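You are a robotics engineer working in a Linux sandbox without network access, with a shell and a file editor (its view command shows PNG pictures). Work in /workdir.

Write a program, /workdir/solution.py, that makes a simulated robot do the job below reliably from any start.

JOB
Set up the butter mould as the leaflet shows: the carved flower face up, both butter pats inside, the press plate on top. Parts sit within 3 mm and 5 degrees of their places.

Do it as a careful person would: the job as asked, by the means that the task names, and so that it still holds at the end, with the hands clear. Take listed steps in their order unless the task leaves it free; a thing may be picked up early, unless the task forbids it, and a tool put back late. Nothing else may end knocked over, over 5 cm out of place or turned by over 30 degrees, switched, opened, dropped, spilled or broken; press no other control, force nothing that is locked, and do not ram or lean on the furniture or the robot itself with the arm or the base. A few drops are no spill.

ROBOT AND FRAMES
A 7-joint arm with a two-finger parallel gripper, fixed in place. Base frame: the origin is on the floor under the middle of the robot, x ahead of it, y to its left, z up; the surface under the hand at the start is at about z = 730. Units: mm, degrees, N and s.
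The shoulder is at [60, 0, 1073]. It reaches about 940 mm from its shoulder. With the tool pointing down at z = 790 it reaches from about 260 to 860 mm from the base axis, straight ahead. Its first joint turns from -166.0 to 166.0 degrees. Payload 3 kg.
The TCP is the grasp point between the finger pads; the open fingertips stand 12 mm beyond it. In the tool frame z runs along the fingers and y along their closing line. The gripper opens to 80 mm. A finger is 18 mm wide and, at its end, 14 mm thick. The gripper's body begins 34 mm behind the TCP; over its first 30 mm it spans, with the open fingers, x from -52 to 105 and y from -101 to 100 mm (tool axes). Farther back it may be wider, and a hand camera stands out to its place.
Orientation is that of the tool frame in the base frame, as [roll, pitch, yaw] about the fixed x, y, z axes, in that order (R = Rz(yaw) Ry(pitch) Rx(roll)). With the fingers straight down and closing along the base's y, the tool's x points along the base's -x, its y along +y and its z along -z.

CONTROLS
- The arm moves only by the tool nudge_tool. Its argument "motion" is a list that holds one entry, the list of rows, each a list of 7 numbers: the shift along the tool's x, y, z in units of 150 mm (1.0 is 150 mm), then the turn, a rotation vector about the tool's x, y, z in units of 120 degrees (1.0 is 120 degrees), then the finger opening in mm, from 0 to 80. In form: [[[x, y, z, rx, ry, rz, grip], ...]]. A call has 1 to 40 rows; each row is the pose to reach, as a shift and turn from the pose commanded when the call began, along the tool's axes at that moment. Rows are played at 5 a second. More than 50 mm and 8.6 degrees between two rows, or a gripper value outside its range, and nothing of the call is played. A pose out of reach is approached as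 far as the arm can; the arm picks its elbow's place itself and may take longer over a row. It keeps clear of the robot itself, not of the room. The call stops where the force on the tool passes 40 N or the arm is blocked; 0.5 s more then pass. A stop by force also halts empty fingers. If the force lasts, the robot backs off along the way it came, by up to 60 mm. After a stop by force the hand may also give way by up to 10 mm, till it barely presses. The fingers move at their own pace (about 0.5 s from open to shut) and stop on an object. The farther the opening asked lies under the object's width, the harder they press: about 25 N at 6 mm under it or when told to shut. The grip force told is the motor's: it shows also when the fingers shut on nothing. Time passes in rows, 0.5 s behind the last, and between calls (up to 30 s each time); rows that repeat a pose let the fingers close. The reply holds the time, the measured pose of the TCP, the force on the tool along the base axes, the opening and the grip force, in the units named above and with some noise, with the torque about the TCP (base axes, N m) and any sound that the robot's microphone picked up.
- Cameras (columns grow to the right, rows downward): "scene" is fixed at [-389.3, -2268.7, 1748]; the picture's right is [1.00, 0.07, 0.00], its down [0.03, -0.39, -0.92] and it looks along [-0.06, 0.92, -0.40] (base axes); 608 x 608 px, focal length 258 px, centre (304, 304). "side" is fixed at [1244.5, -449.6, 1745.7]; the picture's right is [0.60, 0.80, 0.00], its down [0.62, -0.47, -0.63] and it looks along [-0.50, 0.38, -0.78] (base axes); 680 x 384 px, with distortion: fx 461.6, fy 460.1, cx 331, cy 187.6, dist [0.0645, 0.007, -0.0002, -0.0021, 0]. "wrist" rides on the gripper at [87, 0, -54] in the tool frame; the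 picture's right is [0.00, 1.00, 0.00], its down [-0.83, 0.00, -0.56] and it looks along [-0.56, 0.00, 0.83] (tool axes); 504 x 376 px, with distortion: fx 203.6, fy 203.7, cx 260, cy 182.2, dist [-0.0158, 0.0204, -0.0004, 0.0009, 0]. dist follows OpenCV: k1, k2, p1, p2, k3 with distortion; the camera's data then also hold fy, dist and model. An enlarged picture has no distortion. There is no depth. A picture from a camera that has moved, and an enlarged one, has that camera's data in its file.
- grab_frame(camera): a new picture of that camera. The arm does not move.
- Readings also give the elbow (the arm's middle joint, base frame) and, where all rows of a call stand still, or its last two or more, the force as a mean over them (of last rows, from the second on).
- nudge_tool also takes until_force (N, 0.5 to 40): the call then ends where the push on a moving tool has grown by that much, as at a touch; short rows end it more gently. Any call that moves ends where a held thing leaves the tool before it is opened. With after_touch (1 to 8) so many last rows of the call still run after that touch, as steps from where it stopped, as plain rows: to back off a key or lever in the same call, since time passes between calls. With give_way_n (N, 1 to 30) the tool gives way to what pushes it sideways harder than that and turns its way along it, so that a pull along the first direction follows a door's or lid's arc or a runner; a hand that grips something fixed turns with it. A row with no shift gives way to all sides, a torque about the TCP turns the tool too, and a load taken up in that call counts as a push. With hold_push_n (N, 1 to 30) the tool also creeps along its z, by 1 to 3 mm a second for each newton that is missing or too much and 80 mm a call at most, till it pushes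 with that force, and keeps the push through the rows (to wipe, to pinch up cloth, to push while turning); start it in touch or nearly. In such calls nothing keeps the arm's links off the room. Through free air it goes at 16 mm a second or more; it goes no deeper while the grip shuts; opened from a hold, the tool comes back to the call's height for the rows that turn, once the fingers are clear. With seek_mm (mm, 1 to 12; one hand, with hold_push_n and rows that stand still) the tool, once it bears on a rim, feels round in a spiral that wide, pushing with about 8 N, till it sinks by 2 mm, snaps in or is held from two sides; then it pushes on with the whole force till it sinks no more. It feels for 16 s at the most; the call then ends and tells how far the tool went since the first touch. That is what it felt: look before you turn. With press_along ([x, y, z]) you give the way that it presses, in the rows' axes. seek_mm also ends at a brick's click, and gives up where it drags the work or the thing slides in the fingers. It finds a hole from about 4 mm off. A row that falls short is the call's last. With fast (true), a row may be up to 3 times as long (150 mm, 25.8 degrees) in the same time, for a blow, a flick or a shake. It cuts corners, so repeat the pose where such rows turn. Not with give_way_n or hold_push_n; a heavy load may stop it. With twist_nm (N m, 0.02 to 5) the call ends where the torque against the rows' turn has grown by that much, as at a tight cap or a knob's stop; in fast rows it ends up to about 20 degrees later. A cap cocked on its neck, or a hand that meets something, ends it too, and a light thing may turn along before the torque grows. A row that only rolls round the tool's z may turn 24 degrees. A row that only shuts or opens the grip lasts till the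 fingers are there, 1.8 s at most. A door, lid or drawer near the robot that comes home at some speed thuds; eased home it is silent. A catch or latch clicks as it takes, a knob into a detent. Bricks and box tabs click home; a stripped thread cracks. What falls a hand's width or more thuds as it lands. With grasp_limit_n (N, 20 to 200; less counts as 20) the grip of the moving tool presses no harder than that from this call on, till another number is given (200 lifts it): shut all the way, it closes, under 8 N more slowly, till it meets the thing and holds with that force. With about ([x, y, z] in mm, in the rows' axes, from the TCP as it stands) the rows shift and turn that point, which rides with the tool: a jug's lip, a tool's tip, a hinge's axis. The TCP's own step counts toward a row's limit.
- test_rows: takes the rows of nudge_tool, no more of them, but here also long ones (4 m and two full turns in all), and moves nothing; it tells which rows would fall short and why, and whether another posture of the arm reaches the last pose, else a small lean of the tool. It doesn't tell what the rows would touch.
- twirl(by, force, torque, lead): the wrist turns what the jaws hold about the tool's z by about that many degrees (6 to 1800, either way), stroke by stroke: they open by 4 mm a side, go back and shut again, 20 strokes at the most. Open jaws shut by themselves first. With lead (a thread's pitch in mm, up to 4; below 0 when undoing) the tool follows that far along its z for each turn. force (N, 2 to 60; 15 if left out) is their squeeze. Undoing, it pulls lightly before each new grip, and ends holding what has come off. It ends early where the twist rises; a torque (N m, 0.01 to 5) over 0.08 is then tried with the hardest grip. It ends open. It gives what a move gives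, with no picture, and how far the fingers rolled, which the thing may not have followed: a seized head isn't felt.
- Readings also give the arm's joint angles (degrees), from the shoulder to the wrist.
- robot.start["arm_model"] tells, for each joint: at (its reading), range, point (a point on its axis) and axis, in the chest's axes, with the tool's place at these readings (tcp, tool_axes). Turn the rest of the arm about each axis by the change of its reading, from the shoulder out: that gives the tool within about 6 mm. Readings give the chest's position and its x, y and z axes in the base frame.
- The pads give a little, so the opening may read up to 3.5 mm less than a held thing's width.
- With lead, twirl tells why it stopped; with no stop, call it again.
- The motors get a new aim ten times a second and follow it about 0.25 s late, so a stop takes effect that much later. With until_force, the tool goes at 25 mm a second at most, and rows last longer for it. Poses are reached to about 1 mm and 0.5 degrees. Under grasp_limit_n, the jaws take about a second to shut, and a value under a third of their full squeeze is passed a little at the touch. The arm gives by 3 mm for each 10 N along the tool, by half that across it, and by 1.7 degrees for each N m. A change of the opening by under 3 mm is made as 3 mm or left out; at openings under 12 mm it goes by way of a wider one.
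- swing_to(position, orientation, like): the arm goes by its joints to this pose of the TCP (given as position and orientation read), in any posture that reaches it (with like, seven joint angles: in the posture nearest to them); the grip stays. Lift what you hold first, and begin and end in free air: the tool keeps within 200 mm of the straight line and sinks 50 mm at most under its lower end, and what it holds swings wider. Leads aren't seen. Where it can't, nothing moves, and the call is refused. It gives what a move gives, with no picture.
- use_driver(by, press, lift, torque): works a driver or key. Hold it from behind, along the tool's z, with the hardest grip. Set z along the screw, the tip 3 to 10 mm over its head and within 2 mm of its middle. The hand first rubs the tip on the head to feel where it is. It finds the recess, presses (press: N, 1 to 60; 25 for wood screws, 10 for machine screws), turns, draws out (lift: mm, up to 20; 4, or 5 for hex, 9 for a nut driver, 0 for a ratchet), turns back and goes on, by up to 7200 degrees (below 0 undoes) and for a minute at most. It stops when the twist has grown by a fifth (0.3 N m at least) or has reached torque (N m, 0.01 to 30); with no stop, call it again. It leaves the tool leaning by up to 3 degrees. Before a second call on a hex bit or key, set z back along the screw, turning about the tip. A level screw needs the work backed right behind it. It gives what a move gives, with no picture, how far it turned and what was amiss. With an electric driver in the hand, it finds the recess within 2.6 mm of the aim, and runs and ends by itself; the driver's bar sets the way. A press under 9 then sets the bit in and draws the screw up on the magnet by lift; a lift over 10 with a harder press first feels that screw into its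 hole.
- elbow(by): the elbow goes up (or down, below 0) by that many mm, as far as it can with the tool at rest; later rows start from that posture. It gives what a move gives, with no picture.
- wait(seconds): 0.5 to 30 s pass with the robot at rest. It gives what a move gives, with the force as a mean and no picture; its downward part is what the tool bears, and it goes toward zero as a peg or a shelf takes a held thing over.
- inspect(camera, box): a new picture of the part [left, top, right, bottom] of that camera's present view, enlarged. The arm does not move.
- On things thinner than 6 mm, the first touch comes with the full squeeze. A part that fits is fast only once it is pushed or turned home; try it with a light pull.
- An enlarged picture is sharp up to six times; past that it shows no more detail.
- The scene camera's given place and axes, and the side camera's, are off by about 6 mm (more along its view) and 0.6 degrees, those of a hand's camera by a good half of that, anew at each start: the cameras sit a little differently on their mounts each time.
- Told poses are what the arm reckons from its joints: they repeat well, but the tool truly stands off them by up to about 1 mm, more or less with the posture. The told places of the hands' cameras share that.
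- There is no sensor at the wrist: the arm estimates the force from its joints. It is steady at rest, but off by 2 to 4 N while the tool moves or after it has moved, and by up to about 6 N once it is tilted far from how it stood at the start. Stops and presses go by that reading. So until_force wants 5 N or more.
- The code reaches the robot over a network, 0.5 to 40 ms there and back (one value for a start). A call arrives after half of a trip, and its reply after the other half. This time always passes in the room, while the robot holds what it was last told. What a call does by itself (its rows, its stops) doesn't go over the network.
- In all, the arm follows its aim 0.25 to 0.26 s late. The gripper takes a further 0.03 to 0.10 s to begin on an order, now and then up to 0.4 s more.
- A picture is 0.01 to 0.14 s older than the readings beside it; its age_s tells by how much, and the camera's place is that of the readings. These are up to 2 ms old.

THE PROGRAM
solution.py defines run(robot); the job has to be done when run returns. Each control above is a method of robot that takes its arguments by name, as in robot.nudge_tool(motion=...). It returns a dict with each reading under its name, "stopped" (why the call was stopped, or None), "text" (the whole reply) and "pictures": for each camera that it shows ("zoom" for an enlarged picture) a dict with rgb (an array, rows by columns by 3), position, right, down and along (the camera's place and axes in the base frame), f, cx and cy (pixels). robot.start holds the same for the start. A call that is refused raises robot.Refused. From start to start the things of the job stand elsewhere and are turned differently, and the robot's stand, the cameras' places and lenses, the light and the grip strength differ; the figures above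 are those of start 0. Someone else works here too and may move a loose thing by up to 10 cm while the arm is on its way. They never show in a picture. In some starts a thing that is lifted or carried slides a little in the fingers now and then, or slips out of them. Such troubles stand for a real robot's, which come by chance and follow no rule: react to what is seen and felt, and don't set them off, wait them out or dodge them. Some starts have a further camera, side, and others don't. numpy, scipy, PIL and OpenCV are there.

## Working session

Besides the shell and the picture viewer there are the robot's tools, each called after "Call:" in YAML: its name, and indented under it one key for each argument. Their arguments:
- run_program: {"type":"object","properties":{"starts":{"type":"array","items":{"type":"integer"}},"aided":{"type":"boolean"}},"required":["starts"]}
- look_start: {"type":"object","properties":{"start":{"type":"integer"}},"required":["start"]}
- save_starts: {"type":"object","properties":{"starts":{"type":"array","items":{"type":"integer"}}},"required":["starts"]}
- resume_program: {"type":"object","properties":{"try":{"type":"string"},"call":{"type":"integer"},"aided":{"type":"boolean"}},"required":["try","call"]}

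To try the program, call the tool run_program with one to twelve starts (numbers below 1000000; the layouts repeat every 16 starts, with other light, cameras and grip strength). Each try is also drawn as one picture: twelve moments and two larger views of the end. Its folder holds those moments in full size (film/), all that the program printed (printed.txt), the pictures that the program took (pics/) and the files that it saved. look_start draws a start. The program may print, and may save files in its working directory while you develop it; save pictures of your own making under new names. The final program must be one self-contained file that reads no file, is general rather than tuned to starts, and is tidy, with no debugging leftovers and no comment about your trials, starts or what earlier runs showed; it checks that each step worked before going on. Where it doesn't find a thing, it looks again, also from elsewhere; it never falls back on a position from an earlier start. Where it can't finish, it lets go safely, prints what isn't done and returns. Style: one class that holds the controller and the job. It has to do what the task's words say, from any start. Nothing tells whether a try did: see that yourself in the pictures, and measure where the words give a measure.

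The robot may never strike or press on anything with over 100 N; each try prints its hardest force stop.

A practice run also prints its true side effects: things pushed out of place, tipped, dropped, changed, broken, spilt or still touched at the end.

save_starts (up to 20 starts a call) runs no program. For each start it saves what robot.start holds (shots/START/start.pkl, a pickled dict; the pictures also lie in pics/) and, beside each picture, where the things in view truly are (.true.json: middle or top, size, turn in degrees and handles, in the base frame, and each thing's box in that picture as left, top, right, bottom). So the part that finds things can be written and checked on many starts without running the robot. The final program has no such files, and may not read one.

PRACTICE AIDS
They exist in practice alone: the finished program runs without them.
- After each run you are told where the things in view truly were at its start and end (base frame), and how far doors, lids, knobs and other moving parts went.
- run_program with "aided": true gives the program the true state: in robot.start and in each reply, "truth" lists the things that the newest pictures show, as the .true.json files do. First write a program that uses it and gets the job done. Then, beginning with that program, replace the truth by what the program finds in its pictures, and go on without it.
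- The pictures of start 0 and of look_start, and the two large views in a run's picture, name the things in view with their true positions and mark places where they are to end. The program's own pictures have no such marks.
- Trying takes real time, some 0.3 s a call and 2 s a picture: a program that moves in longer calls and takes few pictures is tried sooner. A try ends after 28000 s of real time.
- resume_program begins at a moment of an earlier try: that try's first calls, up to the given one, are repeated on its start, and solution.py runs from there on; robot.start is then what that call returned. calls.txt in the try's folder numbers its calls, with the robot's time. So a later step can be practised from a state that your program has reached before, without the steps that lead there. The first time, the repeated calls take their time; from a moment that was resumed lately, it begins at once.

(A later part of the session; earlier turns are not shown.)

```bash
cd /workdir && wc -l src/*.py && cat build.sh && cat src/geo.py
```

```text
   94 src/dev.py
  334 src/fit.py
  236 src/geo.py
  700 src/job.py
  246 src/plan.py
  115 src/survey_dev.py
 1725 total
#!/bin/bash
cd /workdir; cat src/geo.py src/fit.py src/plan.py src/job.py > solution.py
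[ "$1" = final ] || cat src/dev.py >> solution.py
python3 -c "import ast;ast.parse(open('solution.py').read())"
"""Sets up the butter mould as the leaflet shows, guided by the wrist camera and by touch.

Lengths are in mm and angles in degrees; poses are 4 x 4 matrices. A part's origin is the middle
of its underside. The mould's frame is the sole's: x along it, y towards the leaflet, z up.
A body is a record of a shape and its pose.
"""
from functools import lru_cache
from itertools import permutations, product
from types import SimpleNamespace as Record

import cv2
import numpy as np
from numpy.linalg import inv as inverse
from scipy.ndimage import gaussian_filter1d, maximum_filter1d
from scipy.optimize import least_squares
from scipy.spatial.transform import Rotation

UP = np.array([0.0, 0.0, 1.0])
X, Y, Z = np.eye(3)
BOTH = (1, -1)


# ---------------------------------------------------------------- poses

def pose(position=(0, 0, 0), rotation=None):
    matrix = np.eye(4)
    matrix[:3, 3] = position
    if rotation is not None:
        matrix[:3, :3] = rotation
    return matrix


def shift(x=0.0, y=0.0, z=0.0):
    return pose((x, y, z))


def turn(axis, angle):
    return pose(rotation=Rotation.from_euler(axis, angle, degrees=True).as_matrix())


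def carry(frame, points):
    return np.asarray(points, float) @ frame[:3, :3].T + frame[:3, 3]


def from_step(step):
    """The pose of a shift and a rotation vector, given as six numbers."""
    return pose(step[:3], Rotation.from_rotvec(step[3:], degrees=True).as_matrix())


def to_step(frame):
    return np.r_[frame[:3, 3], Rotation.from_matrix(frame[:3, :3]).as_rotvec(degrees=True)]


def apart(first, second):
    """The distance and the angle between two poses."""
    return np.linalg.norm(to_step(inverse(first) @ second).reshape(2, 3), axis=1)


def unit(vectors):
    return vectors / np.maximum(np.linalg.norm(vectors, axis=-1, keepdims=True), 1e-9)


def dot(first, second):
    return (first * second).sum(-1, keepdims=True)


def heading(vectors):
    return np.degrees(np.arctan2(vectors[..., 1], vectors[..., 0]))


def wrap(angle):
    return (angle + 180) % 360 - 180


def upward_axis(place):
    """The axis of a frame that points up the most, with its sign."""
    axis = np.abs(place[2, :3]).argmax()
    return np.eye(3)[axis] * np.sign(place[2, axis])


def lattice(*axes):
    """All combinations of the given values, one to a row."""
    return np.stack(np.meshgrid(*axes, indexing="ij"), -1).reshape(-1, len(axes)).astype(float)


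# ---------------------------------------------------------------- shapes made of boxes

def box(x0, x1, y0, y1, z0, z1):
    return np.sort(np.array([[x0, y0, z0], [x1, y1, z1]], float), axis=0)


def bounds_of(boxes):
    return np.array([boxes[:, 0].min(0), boxes[:, 1].max(0)])


def inside(points, boxes):
    return ((points[..., None, :] > boxes[:, 0]) & (points[..., None, :] < boxes[:, 1])).all(-1).any(-1)


def ray_spans(starts, rays, boxes):
    """How far along each ray it enters and leaves each box."""
    starts, rays = starts[..., None, :], np.where(np.abs(rays) < 1e-9, 1e-9, rays)[..., None, :]
    first, second = (boxes[:, 0] - starts) / rays, (boxes[:, 1] - starts) / rays
    return np.minimum(first, second).max(-1), np.maximum(first, second).min(-1)


def surface(boxes, spacing):
    """Points on the outer faces of a set of boxes, and the normals there."""
    points, normals = [], []
    for corners, axis, end in product(boxes, range(3), range(2)):
        lines = [np.linspace(low, high, int(np.ceil((high - low) / spacing)) + 1) for low, high in corners.T]
        lines[axis] = corners[end, axis:axis + 1]
        points.append(lattice(*lines))
        normals.append(np.tile(np.eye(3)[axis] * (2 * end - 1), (len(points[-1]), 1)))
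    points, normals = np.vstack(points), np.vstack(normals)
    outer = ~inside(points + 0.1 * normals, boxes + [[-0.01], [0.01]])
    return points[outer], normals[outer]


def outer_edges(grid, filled, bevel, spacing):
    """Points along the convex edges of a grid's filled cells: place, direction and both normals."""
    edges, axes = [], np.eye(3)
    for along in range(3):
        first, second = (along + 1) % 3, (along + 2) % 3
        padded = np.pad(filled.transpose(first, second, along), 1)
        for i, j, a, b in product(range(len(grid[first])), range(len(grid[second])), range(2), range(2)):
            around = padded[i:i + 2, j:j + 2]
            convex = around[a, b] & (around.sum((0, 1)) == 1)
            for low, high in grid[along][np.flatnonzero(np.diff(convex))].reshape(-1, 2):
                low, high = low + bevel + 0.5, high - bevel - 0.5
                count = int(np.clip(round((high - low) / spacing), 3, 40))
                for at in low + (np.arange(count) + 0.5) / count * (high - low):
                    point = grid[first][i] * axes[first] + grid[second][j] * axes[second] + at * axes[along]
                    edges.append([point, axes[along], (1 - 2 * a) * axes[first], (1 - 2 * b) * axes[second]])
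    return np.array(edges)


def make_shape(solid, cuts=(), extras=(), bevel=1.0, spacing=3.0):
    """The shape of a box less some cuts. Extras hide and collide, but give no edges to fit."""
    every = np.array([solid, *cuts])
    grid = [np.unique(every[:, :, axis]) for axis in range(3)]
    cells = np.stack(np.meshgrid(*[(line[1:] + line[:-1]) / 2 for line in grid], indexing="ij"), -1)
    filled = ~inside(cells, every[1:])
    boxes, left = [], filled.copy()
    while left.any():
        low = np.argwhere(left)[0]
        high = low + 1
        for axis, more in enumerate(np.eye(3, dtype=int)):
            while high[axis] < left.shape[axis] and filled[tuple(map(slice, low, high + more))].all():
                high += more
        left[tuple(map(slice, low, high))] = False
        boxes.append([[grid[axis][i] for axis, i in enumerate(end)] for end in (low, high)])
    skin, normals = surface(np.array(boxes), 2 * spacing)
    boxes = np.array([*boxes, *extras])
    return Record(boxes=boxes, bevel=bevel, edges=outer_edges(grid, filled, bevel, spacing), skin=skin,
                  normals=normals, middle=solid.mean(0), bounds=bounds_of(boxes))


def joined(shapes, places):
    """One shape made of several that stand square to each other."""
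    boxes, edges = [], []
    for shape, place in zip(shapes, places):
        boxes.append(np.sort(carry(place, shape.boxes), axis=1))
        if shape.bevel < 2:
            edges.append(shape.edges @ place[:3, :3].T + np.outer([1, 0, 0, 0], place[:3, 3]))
    boxes = np.vstack(boxes)
    return Record(boxes=boxes, bevel=0.6, edges=np.vstack(edges), middle=shapes[0].middle, bounds=bounds_of(boxes))


def corners_of(body):
    return carry(body.pose, lattice(*body.shape.bounds.T))


def middle_of(body):
    return carry(body.pose, body.shape.middle)


def resting(shape, rotation, foot):
    """The pose of a shape, so turned, with its middle over a point and its lowest corner level with that."""
    depth = ((shape.skin - shape.middle) @ rotation[2, :3]).min()
    return pose(foot - depth * UP) @ rotation @ pose(-shape.middle)


# ---------------------------------------------------------------- the things of the job

TABLE_HEIGHT, BOARD_THICKNESS = 730.0, 10.0
WORK_BOARD = make_shape(box(-380, 380, -140, 140, -BOARD_THICKNESS, 0), spacing=20, bevel=0.3,
                        extras=[box(-325, -185, 3, 107, 0, 16), box(-343, -237, -99, -51, 0, 16)])
LEAFLET = make_shape(box(-210, 210, 0, 3, 0, 305), extras=[box(-210, 210, 3, 150, 0, 305)], bevel=0, spacing=6)
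LEAFLET_ZONE = make_shape(box(-350, 350, -18, 160, 0, 320), spacing=100)
LEAFLET_PLACE = shift(0, 170, -BOARD_THICKNESS) @ turn("x", -30)
SOLE = make_shape(box(-125, 125, -65, 65, 0, 30), [box(-101, 101, 27 * s, 41 * s, 20, 30) for s in BOTH],
                  [box(28 * s, 36 * s, -4, 4, 30, 36) for s in BOTH], bevel=0.3, spacing=4)
KNOB_HEIGHT = 42.0
SHAPES = {
    "flower": make_shape(box(-53, 53, -27, 27, 0, 14)),
    "side": make_shape(box(-100, 100, -6, 6, 0, 76),
                       [box(75 * s, 93 * s, -6, 6, 64, 76) for s in BOTH]
                       + [box(53.5 * s, 65.5 * s, 1, 6, 0, 76) for s in BOTH]),
    "end": make_shape(box(-5, 5, -32.5, 32.5, 0, 66)),
    "clamp": make_shape(box(-8, 8, -53, 53, 0, 52), [box(-8, 8, -41, 41, 0, 24)]),
    "pat": make_shape(box(-24.5, 24.5, -25, 25, 0, 42), bevel=5),
    "press": make_shape(box(-53, 53, -27, 27, 2, 16),
                        extras=[box(-45, 45, -19, 19, 0, 2), box(-8, 8, -8, 8, 16, 28), box(-16, 16, -16, 16, 28, 54)]),
}

# Colours of upward faces as logarithms, less the sole's: red/green, blue/green, least and most green.
COLOURS = {
    "flower": (-0.18, 0.03, 0.35, 1.1),
    "side": (-0.13, 0.03, 0.35, 1.1),
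    "end": (-0.08, 0.19, -0.7, 0.3),
    "clamp": (0.63, 0.37, -1.1, 0.0),
    "pat": (-0.20, -0.28, 0.3, 1.2),
    "press": (-0.14, 0.05, 0.3, 1.0),
    "knob": (-0.06, 0.17, -1.2, 0.1),
}
PALE_WOOD = ("flower", "side", "press")


# The turns about its middle that leave a part as it was, and those that change it only a little.
SAME = {"flower": ["z"], "side": [], "end": ["z", "x", "y"], "clamp": ["z"], "pat": ["z", "x", "y"], "press": ["z"]}
NEARLY_SAME = {"flower": [("x", 180)], "side": [("z", 180)], "end": [("x", 90)], "pat": [("z", 90)]}


def own_turns(kind, turns):
    """No turn, and the given ones about a part's middle."""
    middle = pose(SHAPES[kind].middle)
    return [np.eye(4), *(middle @ turn(*one) @ inverse(middle) for one in turns)]


def alike(kind):
    return own_turns(kind, [(axis, 180) for axis in SAME[kind]])


def upright(part):
    return any((part.pose @ turned)[2, 2] > 0.75 for turned in alike(part.kind))
```

```bash
cd /workdir && cat src/plan.py
```

```text
# ---------------------------------------------------------------- the arm's reach

DOWN = np.diag([-1.0, 1.0, -1.0])
UPPER_ARM, FOREARM, FOREARM_KINK, WRIST_OFFSET, FLANGE = 326.6, 392.8, 12.1, 88.0, 207.0
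FULL_STRETCH, ROLL_RANGE = 711.0, (-200.0, 114.0)


def posture(tools, shoulder):
    """How the arm stands for tool poses, with its elbow up.

    Gives the distance from shoulder to wrist, the sines of the wrist's bend in the arm's plane and out of it,
    the last joint's angle, and coordinates to move by: position, tilt, and a yaw that never jumps.
    """
    axis = tools[..., :3, 2]
    wrist = hub = tools[..., :3, 3] - FLANGE * axis - shoulder
    for _ in range(4):
        stretch, ahead = np.sqrt(dot(wrist, wrist)), unit(wrist * [1, 1, 0])
        corner = np.arccos(np.clip((FOREARM ** 2 + stretch ** 2 - UPPER_ARM ** 2) / (2 * FOREARM * stretch), -1, 1))
        climb = np.arcsin(wrist[..., 2:] / stretch) - corner - np.radians(FOREARM_KINK)
        hinge, left = np.cross(np.cos(climb) * ahead + np.sin(climb) * UP, axis), np.cross(UP, ahead)
        bend = dot(hinge, left)
        outward = unit(np.cross(axis, hinge + np.maximum(0.15 - bend, 0) * left))
        wrist = hub - WRIST_OFFSET * outward
    roll = wrap(heading((-outward[..., None, :] @ tools[..., :3, :3])[..., 0, :] * [1, -1, 0]) + 45) - 45
    tilt = unit(np.cross(-UP, axis)) * np.degrees(np.arccos(np.clip(-axis[..., 2:], -1, 1)))
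    front = heading(Rotation.from_rotvec(-tilt, degrees=True).apply(-tools[..., :3, 0]))
    yaw = heading(hub) - roll
    coordinates = np.concatenate([tools[..., :3, 3], tilt, (yaw + wrap(front - yaw))[..., None]], -1)
    return Record(coordinates=coordinates, roll=roll, stretch=np.linalg.norm(wrist, axis=-1), bend=bend[..., 0],
                  skew=np.abs(dot(axis, left))[..., 0])


def strain(tools, shoulder):
    """A cost that grows near the arm's limits and is infinite past them."""
    arm = posture(tools, shoulder)
    spare = np.array([(arm.roll - ROLL_RANGE[0]) / 30, (ROLL_RANGE[1] - arm.roll) / 30,
                      (FULL_STRETCH - arm.stretch) / 15, (arm.stretch - 230) / 50,
                      (arm.bend + np.maximum(0.3 - 3 * arm.skew, -0.1)) / 0.25])
    return np.where(spare.min(0) < 0, np.inf, 1.3 * np.maximum(1 - spare, 0).sum(0) + np.abs(arm.roll) / 300)


def route(start, end, shoulder, stride):
    """Poses from one to another, at most a stride and a few degrees apart."""
    first, last = (posture(tool, shoulder).coordinates for tool in (start, end))
    way = last - first
    angle = np.linalg.norm(way[3:6]) + abs(way[6])
    count = int(np.ceil(max(np.linalg.norm(way[:3]) / stride, angle / min(stride / 4, 8), 1)))
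    return [from_step(at[:6]) @ turn("z", at[6]) @ pose(rotation=DOWN) for at in np.linspace(first, last, count + 1)[1:]]


# ---------------------------------------------------------------- free space

MAP_CORNER, MAP_SIZE = np.array([-700, -520]), (1400, 1000)


def height_map(board, bodies):
    """The height of the highest thing over each square mm on and round the work board."""
    heights = np.full(MAP_SIZE, -BOARD_THICKNESS, np.float32)
    for body in bodies:
        corners = carry(inverse(board), corners_of(body))[:, :2] - MAP_CORNER
        low, high = (np.clip(np.rint(end), 0, MAP_SIZE).astype(int) for end in (corners.min(0), corners.max(0) + 1))
        to_body, above = inverse(body.pose) @ board, 500
        starts = carry(to_body, lattice(*map(np.arange, low + MAP_CORNER, high + MAP_CORNER), [above]))
        enter, leave = ray_spans(starts.astype(np.float32), -to_body[:3, 2].astype(np.float32),
                                 body.shape.boxes.astype(np.float32))
        patch = heights[low[0]:high[0], low[1]:high[1]]
        np.maximum(patch, np.where(enter < leave, above - enter, -np.inf).max(1).reshape(patch.shape), out=patch)
    return Record(board=board, heights=heights)


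def widened(ground, margin):
    """A height map in which everything is wider by a margin."""
    disc = cv2.getStructuringElement(cv2.MORPH_ELLIPSE if margin < 10 else cv2.MORPH_RECT, (2 * margin + 1,) * 2)
    return Record(board=ground.board, heights=cv2.dilate(ground.heights, disc))


def headroom(ground, frames, points):
    """For each frame, the least height over the ground of the points that ride with it."""
    frames = (inverse(ground.board) @ frames).astype(np.float32)
    placed = frames[..., :3, :3] @ points.T.astype(np.float32) + frames[..., :3, 3:]
    x, y = (np.clip(np.rint(placed[..., k, :]) - MAP_CORNER[k], 0, MAP_SIZE[k] - 1).astype(int) for k in (0, 1))
    return (placed[..., 2, :] - ground.heights[x, y]).min(-1)


@lru_cache(maxsize=100)
def hand_points(gap, lens):
    """Points on the hand's outside, closer together on its lower end."""
    boxes = hand_boxes(gap, lens)
    fine, coarse = surface(boxes, 9)[0], surface(boxes, 25)[0]
    return np.vstack([fine[fine[:, 2] > -60], coarse[coarse[:, 2] <= -60]])


def free_spots(ground, radius, near, shoulder):
    """Some level, empty places of a radius on the work board or before it, the handiest first."""
    places = lattice(range(-330, 400, 30), range(-250, 60, 20))
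    x, y = (places - MAP_CORNER).astype(int).T
    patches = [ground.heights[i - radius:i + radius, j - radius:j + radius] for i, j in zip(x, y)]
    places = carry(ground.board, np.c_[places, ground.heights[x, y]])
    costs = np.linalg.norm(places - near, axis=1) + 3 * np.abs(np.linalg.norm((places - shoulder)[:, :2], axis=1) - 510)
    spots = []
    for at in np.argsort(costs):
        if len(spots) < 5 and np.ptp(patches[at]) < 1 and all(np.linalg.norm(places[at] - spot) > 90 for spot in spots):
            spots.append(places[at])
    return spots


# ---------------------------------------------------------------- grips

# The ways to hold each part: the closing line, the width there, and the middle of that width.
HOLDS = {
    "flower": [(Y, 54, 0), (Z, 14, 7)],
    "side": [(Y, 12, 0), (Z, 76, 38)],
    "end": [(X, 10, 0), (Y, 65, 0), (Z, 66, 33)],
    "clamp": [(X, 16, 0), (Y, 12, 47), (Y, 12, -47), (Z, 28, 38)],
    "pat": [(Y, 50, 0), (X, 49, 0), (Z, 42, 21)],
    "press": [(turn("z", angle)[:3, 0], 32, 0) for angle in range(0, 180, 30)],
}
PAD = lattice(np.linspace(-7.5, 7.5, 6), [0], np.linspace(-5, 10.5, 9))


@lru_cache(maxsize=None)
def grips_for(kind, hold, up):
    """Tool poses in a part's frame for one of its holds, coming from about the given side, and their costs."""
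    shape, (closing, width, middle), up = SHAPES[kind], HOLDS[kind][hold], np.array(up)
    across, top = np.cross(closing, up), (shape.bounds @ up).max()
    if kind == "press":
        places = np.array([(KNOB_HEIGHT - 1) * Z])
    else:
        sideways = np.arange(0, np.ptp(shape.bounds @ across) / 2 - 4, 7)
        places = middle * closing + shape.middle @ across * across + lattice(
            np.r_[-sideways[:0:-1], sideways], top + np.r_[3:-12:-1.5, -12:-38:-5]) @ [across, up]
    pitches = np.arange(-60, 61, 7.5)
    turns = Rotation.from_rotvec(pitches[:, None] * closing, degrees=True).as_matrix()
    grips = np.tile(np.eye(4), (len(places), len(pitches), 2, 1, 1))
    grips[..., :3, :3] = turns[:, None] @ [np.c_[-s * across, s * closing, -up] for s in BOTH]
    grips[..., :3, 3] = places[:, None, None]
    grips = grips.reshape(-1, 4, 4)
    if kind == "press":
        return grips, np.zeros(len(grips))
    pads = (grips[:, :3, :3] @ PAD.T + grips[:, :3, 3:]).transpose(0, 2, 1)
    core = shape.bounds + np.array([[1], [-1]]) * min(shape.bevel, 3) * (1 - np.abs(closing))
    faces = [pads + s * (width / 2 - 0.5) * closing for s in BOTH]
    cover = np.min([(inside(face, shape.boxes) & inside(face, core[None])).mean(1) for face in faces], axis=0)
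    cost = 4 * (1 - cover) + np.abs(top - grips[:, :3, 3] @ up - 14) / 40
    return grips[cover > 0.27], cost[cover > 0.27]


def effort(tools, middle, shoulder):
    """The cost of tool poses for holding a part with the given middle: the arm's strain, the tilt and the lever."""
    tilt = np.degrees(np.arccos(np.clip(-tools[..., 2, 2], -1, 1)))
    lever = np.linalg.norm((tools[..., :3, 3] - middle)[..., :2], axis=-1)
    arm = np.maximum(strain(tools, shoulder), strain(shift(z=70) @ tools, shoulder))
    return np.where(tilt > 62, np.inf, arm + tilt / 36 + (tilt / 70) ** 2 + lever / 50)


def with_margins(ground):
    return widened(ground, 2), widened(ground, 7)


def room_for(tools, grounds, gaps, lens):
    """For each tool pose the best of some finger openings, widest first, and a cost for want of room."""
    costs = []
    for gap, price in zip(gaps, (0, 0.3, 1.2)):
        hand = hand_points(gap, lens)
        costs.append(np.where(headroom(grounds[0], tools, hand) > 1.2, price, np.inf)
                     + (headroom(grounds[1], tools, hand[hand[:, 2] < -10]) < 5))
    return np.array(gaps)[np.argmin(costs, axis=0)], np.min(costs, axis=0)


def best_placing(shape, grips, costs, width, targets, grounds, shoulder, lens):
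    """The cheapest pair of one of some grips and one of some poses to set a part down in."""
    best = Record(cost=np.inf)
    for target in targets:
        totals = costs + effort(target @ grips, carry(target, shape.middle), shoulder)
        some = np.flatnonzero(totals < best.cost)
        if len(some):
            gaps, extra = room_for(target @ grips[some], grounds, np.minimum([width + 12, width + 7], 80), lens)
            at = (totals[some] + extra).argmin()
            if totals[some[at]] + extra[at] < best.cost:
                best = Record(cost=totals[some[at]] + extra[at], choice=some[at], target=target, release=gaps[at])
    return best


def plan_transfer(part, targets, before, after, shoulder, lens):
    """The best way to take a part from where it is to one of some target poses; None if there is none.

    Before and after are the height maps with and without the part. A board in a rack may be made to lean.
    """
    best, before, after = Record(cost=np.inf), with_margins(before), with_margins(after)
    up = upward_axis(part.pose)
    for (hold, (closing, width, _)), lean in product(enumerate(HOLDS[part.kind]), (0, 3, -3, 5, -5, 7, -7)):
        fitting = [target for target in targets if abs(closing @ target[2, :3]) < 0.5]
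        if abs(closing @ part.pose[2, :3]) > 0.6 or not fitting or abs(lean) > (best.cost if part.racked else 0):
            continue
        sides = {tuple(side) for side in (up, *map(upward_axis, fitting)) if side @ up > -0.5}
        grips, costs = map(np.concatenate, zip(*(grips_for(part.kind, hold, side) for side in sides)))
        tools = part.pose @ from_step(np.r_[0, 0, 0, lean * np.cross(closing, up)]) @ grips
        costs = costs + abs(lean) + effort(tools, middle_of(part), shoulder)
        order = np.argsort(costs)
        for batch in np.array_split(order, len(order) // 300 + 1):
            if not costs[batch[0]] < best.cost:
                break
            gaps, extra = room_for(tools[batch], before, np.minimum(width + 2.4 * abs(lean) + np.r_[24, 14, 8], 80), lens)
            plan = best_placing(part.shape, grips[batch], costs[batch] + extra, width, fitting, after, shoulder, lens)
            if plan.cost < best.cost:
                best, at = plan, batch[plan.choice]
                best.grip, best.tool, best.width, best.opening = grips[at], tools[at], width, gaps[plan.choice]
    return best if np.isfinite(best.cost) else None


def plan_slide(part, ground, shoulder, lens, target=None):
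    """How to slide a low part with the fingertips on its top; None if there is no way.

    It goes to a target, or else to where the hand has room to grip it. The ground is the height map without it.
    """
    up, sizes = upward_axis(part.pose), np.ptp(part.shape.bounds, axis=0)
    height, (narrow, long) = sizes @ np.abs(up), np.sort(sizes[up == 0])
    if height > narrow + 2 or part.kind == "press":
        return None
    along, centre = np.eye(3)[(sizes * (up == 0)).argmax()], pose(middle_of(part))
    top = part.pose @ pose(part.shape.middle + height / 2 * up, np.c_[np.cross(up, along), along, -up])
    tools = np.array([top @ turn("z", yaw) @ turn("y", pitch) @ shift(9 * np.sign(pitch), 0, -12)
                      for pitch, yaw in product((0, 15, -15), (0, 180))])
    tools = tools[np.argsort(effort(tools, middle_of(part), shoulder))]
    if target is None:
        steps = lattice(range(-240, 241, 20), range(-240, 241, 20), [0], [0], [0], range(-90, 91, 30))
        steps = steps[np.argsort(np.linalg.norm(steps * [1, 1, 0, 0, 0, 3], axis=1))]
        ends = centre @ np.array([from_step(step) for step in steps]) @ inverse(centre)
        grips = np.array([ends @ top @ turn("z", 90) @ shift(share * long, 0, min(height - 15, 0))
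                          for share in (-0.15, 0.15)]).reshape(-1, 4, 4)
        roomy = headroom(widened(ground, 12), grips, hand_points(80, lens)) > 0
        steps = steps[(roomy & (posture(grips, shoulder).stretch < FULL_STRETCH - 15)).reshape(2, -1).any(0)]
    else:
        steps = to_step(inverse(centre) @ target @ inverse(part.pose) @ centre)[None] * [1, 1, 0, 0, 0, 1]
    opening = np.clip(long - 56, 0, 70)
    skin, hand, grounds = carry(part.pose, part.shape.skin), hand_points(opening, lens), with_margins(ground)
    for step in steps:
        shares = np.linspace(0, 1, int(max(np.linalg.norm(step[:2]) / 8, abs(step[5]) / 4)) + 2)
        moves = centre @ np.array([from_step(step * share) for share in shares]) @ inverse(centre)
        if target is None and headroom(grounds[0], moves[2:], skin).min(initial=0) < -4:
            continue
        for way in moves @ tools[:, None]:
            if np.isfinite(strain(way, shoulder)).all() and headroom(grounds[target is None], way, hand).min() > 2:
                return Record(way=way, opening=opening, moves=moves)
    return None
```

```bash
cd /workdir && cat src/fit.py
```

```text
# ---------------------------------------------------------------- the hand

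def hand_boxes(gap, lens):
    """The hand in the tool frame, for a finger opening and the camera's place."""
    half = gap / 2
    boxes = [box(-18, 18, -101, 101, -46, -34), box(-23, 23, -101, 101, -75, -46),
             box(-33, 33, -101, 101, -112, -75), box(-55, 55, -70, 70, -260, -112),
             box(-52, -30, -16, 16, -82, -46), box(23, 80, -6, 6, -102, -68)]
    for s in BOTH:
        boxes += [box(-9, 9, s * half, s * (half + 14), -7, 12),
                  box(-10, 10, s * (half + 6), s * (half + 19), -15, -7),
                  box(-11, 11, s * (half + 10), s * (half + 25), -34, -15)]
    return np.array([*boxes, box(-13, 21, -13, 13, -30, 6) + lens])


# ---------------------------------------------------------------- fitting shapes to pictures

def project(view, points):
    seen = carry(inverse(view.camera), points)
    return view.centre + view.f * seen[..., :2] / np.maximum(seen[..., 2:], 1.0)


def sample(image, pixels):
    """The image's values at a 2-D array of pixels; zero outside the picture."""
    pixels = pixels.astype(np.float32)
    return cv2.remap(image, pixels[..., 0], pixels[..., 1], cv2.INTER_LINEAR)


def values_at(view, image, points):
    """An image's values at points that its view shows."""
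    columns, rows = np.rint(project(view, points)).astype(int).T
    return image[rows, columns]


def likeness(tints, colour):
    """How well each tint fits a colour, from 0 to 1."""
    red, blue, least, most = colour
    light = tints[..., 2] - np.clip(tints[..., 2], least, most)
    width = 0.08 + 0.08 * abs(red)
    return np.exp(-0.5 * (((tints[..., 0] - red) / width) ** 2 + ((tints[..., 1] - blue) / 0.09) ** 2
                          + (light / 0.08) ** 2))


def visible(view, points, bodies):
    """Tells which points the view shows, given the bodies that may hide them."""
    pixels = project(view, points)
    shown = ((pixels > 6) & (pixels < np.array(view.image.shape[1::-1]) - 7)).all(1)
    for body in [*bodies, view.hand]:
        back = inverse(body.pose)
        eye, hidden = carry(back, view.camera[:3, 3]), np.flatnonzero(shown)
        for boxes in (body.shape.bounds[None], body.shape.boxes):
            if len(hidden):
                enter, leave = ray_spans(eye, carry(back, points[hidden]) - eye, boxes)
                hidden = hidden[((enter < leave) & (enter < 1) & (leave > 0)).any(1)]
        shown[hidden] = False
    return shown


def outline(view, shape, place, frame, bodies):
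    """The edges of a shape that a view shows.

    For each edge point: its pixel, the outward normal there, how far it moves along that normal
    for a step of the shape in the given frame, the pixels per mm, and how much it counts.
    """
    corner, along, face1, face2 = shape.edges.transpose(1, 0, 2)
    outward = unit(face1 + face2)
    core = corner - shape.bevel * (face1 + face2)
    sight = unit(carry(inverse(place), view.camera[:3, 3]) - core)
    facing = np.array([(sight * face1).sum(1), (sight * face2).sum(1)])
    rim = facing.min(0) < 0.05
    grazing = unit(np.cross(along, sight))
    grazing *= np.sign((grazing * outward).sum(1))[:, None]
    points = carry(place, core + shape.bevel * np.where(rim[:, None], grazing, outward))
    keep = (facing.max(0) > 0.08) & (np.abs((sight * along).sum(1)) < 0.97) & (rim | (shape.bevel < 2))
    keep[keep] = visible(view, carry(place, (corner + 0.5 * outward)[keep]),
                         [*bodies, Record(shape=shape, pose=place)])
    points, to_camera = points[keep], view.camera[:3, :3]
    seen = carry(inverse(view.camera), points)
    along = along[keep] @ place[:3, :3].T @ to_camera
    tangent = unit(along[:, :2] - seen[:, :2] / seen[:, 2:] * along[:, 2:])
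    normal = np.c_[-tangent[:, 1], tangent[:, 0]]
    scale = view.f / seen[:, 2]
    pull = np.c_[normal, -(normal * seen[:, :2]).sum(1) / seen[:, 2]] @ to_camera.T * scale[:, None]
    sign = np.where((pull @ place[:3, :3] * outward[keep]).sum(1) < 0, -1.0, 1.0)[:, None]
    pull = sign * pull @ frame[:3, :3]
    slope = np.c_[pull, np.radians(np.cross(carry(inverse(frame), points), pull))]
    lit = ((np.array([face1, face2]) @ place[2, :3] > 0.6) & (facing > 0.08)).any(0)
    return Record(view=view, pixels=project(view, points), normal=sign * normal, slope=slope, scale=scale,
                  weight=np.select([lit & rim, lit, rim], [1.0, 0.7, 0.5], 0.25)[keep])


def outlines(views, shape, place, frame, bodies):
    lines = [outline(view, shape, place, frame, bodies) for view in views]
    return [line for line in lines if len(line.pixels) > 2]


def edge_strength(line, reach):
    """The colour step at each whole-pixel offset up to reach along an outline's normals, and its peaks."""
    offsets = np.arange(-reach - 1, reach + 2.0)[None, :, None] * line.normal[:, None]
    aside = line.normal[:, None, ::-1] * [-1, 1]
    limit = np.array(line.view.image.shape[1::-1]) - 1
    colours = sum(sample(line.view.image, np.clip(line.pixels[:, None] + offsets + k * aside, 0, limit))
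                  for k in (-2, 0, 2)) / 3
    level = gaussian_filter1d(colours, 6, axis=1)[:, 1:-1] + 20
    strength = np.linalg.norm((colours[:, 2:] - colours[:, :-2]) / level, axis=-1) / 2
    peak = strength >= maximum_filter1d(strength, 3, axis=1)
    peak[:, [0, -1]] = False
    return strength, peak * strength ** 2 / (strength ** 2 + 0.02 ** 2)


def search(views, shape, place, frame, spread, bodies, rounds=(3000, 1200, 600, 600, 400, 400)):
    """Tries many steps of the given spread; returns the pose whose edges meet the most, and its score."""
    random = np.random.default_rng(0)
    lines = outlines(views, shape, place, frame, bodies)
    if not lines:
        return place, 0.0
    slope = np.vstack([line.slope for line in lines]).astype(np.float32)
    scale = np.median(np.concatenate([line.scale for line in lines]))
    weight = np.concatenate([line.weight for line in lines])
    reach = int(np.clip(3 * np.linalg.norm(slope * spread, axis=1).max(), 6, 90))
    peaks = np.vstack([edge_strength(line, reach)[1] for line in lines])
    peaks = np.pad(peaks - 0.5 * gaussian_filter1d(peaks, 4 * scale, axis=1), ((0, 0), (1, 1)))
    mean, cover = np.zeros(6), np.diag(np.square(spread))
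    for count in rounds:
        width = np.sqrt(np.median((slope @ cover * slope).sum(1)))
        blur = max(0.3 * width, 0.4 * scale, 1.0)
        field = np.minimum(gaussian_filter1d(peaks, blur, axis=1) * blur * 2.5, 1.0)
        steps = random.multivariate_normal(mean, cover, count)
        index = np.clip(np.rint(steps.astype(np.float32) @ slope.T).astype(int) + reach + 1, 0, 2 * reach + 2)
        met = field[np.arange(len(slope)), index] @ weight / (weight.sum() + 4)
        score = met - 0.004 * ((steps / spread) ** 2).sum(1)
        best = steps[np.argsort(-score)[:25]]
        mean, cover = best[:8].mean(0), np.cov(best.T) + 0.1 * cover
    return frame @ from_step(best[0]) @ inverse(frame) @ place, score.max()


def refine(views, shape, place, expected, frame, spread, bodies):
    """Draws the shape onto the nearest edges, held to the expected pose by the given spread.

    Returns a body, with the share of its outline that lies on edges, the mean distance that is left
    to them and the fit's information matrix.
    """
    support, error, points, information = 0.0, 1.0, 0, np.zeros((6, 6))
    hold = 1 / np.square(spread)
    for window in (1.5, 1.0, 0.7, 0.6):
        information, pull, hits = np.zeros((6, 6)), np.zeros(6), []
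        for line in outlines(views, shape, place, frame, bodies):
            width = np.maximum(window * line.scale, 1.2)
            reach = int(2 * width.max() + 2)
            strength, peaks = edge_strength(line, reach)
            offsets = np.arange(-reach, reach + 1)
            choice = peaks * np.sqrt(strength) * np.exp(-0.5 * (offsets / width[:, None]) ** 2)
            rows, at = np.arange(len(choice)), choice.argmax(1).clip(1, 2 * reach - 1)
            before, here, after = (strength[rows, at + k] for k in (-1, 0, 1))
            curve = np.minimum(2 * (before + after - 2 * here), -1e-6)
            offset = offsets[at] + np.clip((before - after) / curve, -0.5, 0.5)
            weight = line.weight * peaks[rows, at] / (1 + (offset / width) ** 2) ** 2 / (0.36 * (1 + line.scale ** 2))
            information += line.slope.T @ (line.slope * weight[:, None])
            pull += line.slope.T @ (weight * offset)
            hits.append([peaks[rows, at] * (np.abs(offset) < 1.3 * width), line.weight,
                         np.minimum(np.abs(offset) / line.scale, 1), line.weight * line.scale * peaks[rows, at] + 1e-9])
        if not hits:
            break
        hit, counts, miss, sharpness = np.hstack(hits)
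        support, error, points = np.average(hit, weights=counts), np.average(miss, weights=sharpness), len(hit)
        strayed = to_step(inverse(frame) @ place @ inverse(expected) @ frame)
        step = np.linalg.solve(information + np.diag(hold), pull - hold * strayed)
        place = frame @ from_step(step) @ inverse(frame) @ place
    return Record(shape=shape, pose=place, support=support, error=error, points=points, information=information)


def fit(views, shape, expected, spread, bodies, frame=None):
    """Finds a shape near its expected pose. The spread tells how far off that may be, along and
    about the axes of the frame, which is the shape's own at its middle if none is given."""
    frame = expected @ pose(shape.middle) if frame is None else frame
    spread = np.array(spread, float)
    place = search(views, shape, expected, frame, spread, bodies)[0]
    if spread.max() > 3:
        place = search(views, shape, place, frame, np.minimum(spread, np.maximum(spread / 4, 1)), bodies)[0]
    return refine(views, shape, place, expected, frame, spread, bodies)


def calibrate(views, sole):
    """The camera's true place on its mount and the sole's pose, from views of the sole from all round."""
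    fits = [fit([view], SOLE, sole, (6, 6, 4, 0.5, 0.5, 1.5), [], sole) for view in views]
    fits = [(view, refine([view], SOLE, found.pose, found.pose, sole, (10, 10, 10, 3, 3, 3), []))
            for view, found in zip(views, fits) if found.support > 0.5]
    if len(fits) < 4:
        return None
    wobble = np.diag(np.square([0.3, 0.3, 0.3, 0.05, 0.05, 0.05]))
    weights = [np.linalg.cholesky(np.linalg.inv(4 * np.linalg.inv(found.information + 1e-3 * np.eye(6)) + wobble)).T
               for _, found in fits]

    def misfit(steps):
        mount, back = from_step(steps[:6]), inverse(sole @ from_step(steps[6:]))
        errors = [weight @ to_step(back @ view.told @ mount @ inverse(view.camera) @ found.pose)
                  for weight, (view, found) in zip(weights, fits)]
        height = sole[2, 3] + steps[8] - TABLE_HEIGHT - BOARD_THICKNESS
        return np.concatenate([*errors, steps[:6] / [4, 4, 4, 0.4, 0.4, 0.4], steps[9:11] / 0.05, [height / 2]])

    steps = least_squares(misfit, np.zeros(12), loss="soft_l1", f_scale=2).x
    return from_step(steps[:6]), sole @ from_step(steps[6:])


# ---------------------------------------------------------------- finding things

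def find_work_board(view):
    """The best match for the blue work board in a view, and the share of it that matches."""
    cell, level = 5.0, TABLE_HEIGHT + BOARD_THICKNESS
    line = np.arange(-1200, 1200, cell)
    pixels = project(view, lattice(line, line, [level])).reshape(len(line), -1, 2)
    tint = view.tints[..., 1] - view.tints[..., 0]
    fingers = carry(view.hand.pose, lattice([11], (-60, -56, 56, 60), range(-32, -16, 2)))
    blue = np.clip((tint - np.median(values_at(view, tint, fingers)) - 0.12) / 0.15, 0, 1).astype(np.float32)
    blue, other = sample(blue, pixels), sample(1 - blue, pixels)
    near = np.arange(-420, 421, cell)
    best = (-np.inf, None)
    for yaw in range(0, 180, 3):
        x, y, _ = np.abs(carry(turn("z", -yaw), lattice(near, near, [0]))).T.reshape(3, len(near), -1)
        kernel = np.select([(x < 125) & (y < 65), (x < 380) & (y < 140), (x < 405) & (y < 175)], [-0.5, 1, -0.6])
        score = (cv2.filter2D(blue, -1, kernel, borderType=cv2.BORDER_CONSTANT)
                 - 0.3 * cv2.filter2D(other, -1, kernel.clip(0), borderType=cv2.BORDER_CONSTANT))
        if score.max() > best[0]:
            middle = line[list(np.unravel_index(score.argmax(), score.shape))]
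            facing_away = abs(wrap(yaw + 90 - heading(middle))) < 90
            best = score.max(), shift(*middle, level) @ turn("z", yaw if facing_away else yaw - 180)
    return best[1], best[0] * cell ** 2 / (760 * 280)


def camera_pose(picture):
    axes = Rotation.from_matrix(np.array([picture["right"], picture["down"], picture["along"]]).T)
    return pose(picture["position"], axes.as_matrix())


def upward_tints(views, body, bodies):
    """The colours of a body's upward faces, for each view that shows them."""
    shape = body.shape
    points = shape.skin + 0.3 * shape.normals
    within = inside(shape.skin - 4 * shape.normals, shape.boxes + [[0.5], [-0.5]])
    points = carry(body.pose, points[within & (shape.normals @ body.pose[2, :3] > 0.6)])
    tints = [values_at(view, view.tints, points[visible(view, points, [*bodies, body])]) for view in views]
    return [some for some in tints if len(some) > 3]


def shows_carving(views, body, bodies):
    """Whether the flower shows on the side of a plate that carries it, and not on the other; None if neither is seen."""
    verdicts = []
    for view, (height, outward) in product(views, ((14.3, 1), (-0.3, -1))):
        points = carry(body.pose, lattice(range(-20, 21, 2), range(-20, 21, 2), [height]))
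        shown = visible(view, points, [*bodies, body])
        if shown.mean() > 0.5 and outward * unit(view.camera[:3, 3] - points[0]) @ body.pose[:3, 2] > 0.35:
            light = values_at(view, view.tints[..., 2], points[shown])
            verdicts.append(((light < np.percentile(light, 70) - 0.25).mean() > 0.08) == (outward > 0))
    return np.mean(verdicts) >= 0.5 if verdicts else None


def shows_knob(views, place, bodies):
    points = carry(place, lattice((-7, 0, 7), (-7, 0, 7), (KNOB_HEIGHT - 4, KNOB_HEIGHT + 4)))
    tints = np.vstack([values_at(view, view.tints, points[visible(view, points, bodies)]) for view in views])
    return len(tints) > 0 and likeness(tints, COLOURS["knob"]).mean() > 0.25


def looks_like(kind, views, body, bodies):
    """How well the colours at a body's place fit a kind of part, from 0 to 1."""
    if kind == "press" and not shows_knob(views, body.pose, bodies):
        return 0.0
    if kind == "flower":
        face_up = max((body.pose @ turned for turned in own_turns(kind, NEARLY_SAME[kind])), key=lambda place: place[2, 2])
        if shows_carving(views, body, bodies) is np.False_ or face_up[2, 2] > 0.9 and shows_knob(views, face_up, bodies):
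            return 0.0
    return max((likeness(some, COLOURS[kind]).mean() for some in upward_tints(views, body, bodies)), default=0.0)


def sightings(kind, views, board, bodies):
    """The places on and round the work board where a kind's colour shows, the likeliest first."""
    cell, size = 6.0, np.ptp(SHAPES[kind].bounds, axis=0).max()
    xs, ys, zs = np.arange(-540, 600, cell), np.arange(-380, 230, cell), (6, 24, 42, 76, 108)
    points = carry(board, lattice(xs, ys, zs))
    match, count = np.ones(len(points)), np.zeros(len(points), int)
    for view in views:
        like = likeness(view.tints, COLOURS[kind])
        if kind in PALE_WOOD:
            scale = view.f / (view.camera[2, 3] - board[2, 3])
            wide, narrow = (np.ones([int(length * scale)] * 2, np.uint8) for length in (100, 36))
            standing_out = cv2.morphologyEx(view.tints[..., 2], cv2.MORPH_TOPHAT, wide)
            like *= np.clip(standing_out / 0.1 - 1.4, 0, 1)
            like = cv2.morphologyEx(like, cv2.MORPH_CLOSE, narrow)
        shown = visible(view, points, bodies)
        match[shown] = np.minimum(match[shown], values_at(view, like, points[shown]))
        count += shown & (unit(view.camera[:3, 3] - points)[:, 2] > 0.65)
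    match = (match * np.array([0, 0.3, 1])[count.clip(0, 2)]).reshape(len(xs), len(ys), -1).max(2)
    density = cv2.GaussianBlur(match, (0, 0), 0.3 * size / cell) - 0.6 * cv2.GaussianBlur(match, (0, 0), size / cell)
    plan, places = lattice(xs, ys), []
    while len(places) < 5 and density.max() > 0.02:
        places.append(plan[density.argmax()])
        density[(np.linalg.norm(plan - places[-1], axis=1) < 0.5 * size).reshape(density.shape)] = 0
    return [carry(board, [x, y, 0]) for x, y in places]


def shortlist(views, shape, guesses, spread, bodies):
    """The few poses, searched for round many guessed ones, whose outlines meet the most edges."""
    for keep in (5 + len(guesses) // 15, 3):
        tried = [search(views, shape, guess, pose(carry(guess, shape.middle)), np.array(spread, float), bodies,
                        (1200, 400, 300, 200)) for guess in guesses]
        guesses = [place for place, _ in sorted(tried, key=lambda trial: -trial[1])[:keep]]
    return guesses


def best_fit(kind, views, guesses, spread, bodies):
    """The best fit of a part near some poses or their near likenesses; None if none looks like the part."""
    shape, found = SHAPES[kind], []
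    for guess, turned in product(guesses, own_turns(kind, NEARLY_SAME.get(kind, []))):
        body = fit(views, shape, guess @ turned, spread, bodies, pose(carry(guess, shape.middle)))
        body.colour = looks_like(kind, views, body, bodies)
        body.score = body.support + 0.3 * body.colour - 0.3 * body.error
        taken = any(np.linalg.norm(middle_of(body) - middle_of(other)) < 9 for other in bodies if hasattr(other, "kind"))
        if body.support > 0.6 and body.points > 30 and body.colour > 0.4 and not taken:
            found.append(body)
    return max(found, key=lambda body: body.score, default=None)


def identify(kind, views, guesses, spread, bodies):
    """Fits a part from the most promising of many guessed poses."""
    return best_fit(kind, views, shortlist(views, SHAPES[kind], guesses, spread, bodies), np.minimum(spread, 3), bodies)


def find_shifted(views, shape, place, bodies):
    """The best fit of a large thing that may have been slid from its place."""
    steps = lattice(range(-120, 121, 30), range(-120, 121, 30), range(-30, 31, 15))
    guesses = [place @ shift(x, y) @ turn("z", yaw) for x, y, yaw in steps if np.hypot(x, y) < 130]
    fits = [fit(views, shape, guess, (4, 4, 1, 0.2, 0.2, 2), bodies)
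            for guess in shortlist(views, shape, guesses, (14, 14, 1, 0.2, 0.2, 6), bodies)]
    return max(fits, key=lambda found: found.support * min(found.points, 100))
```

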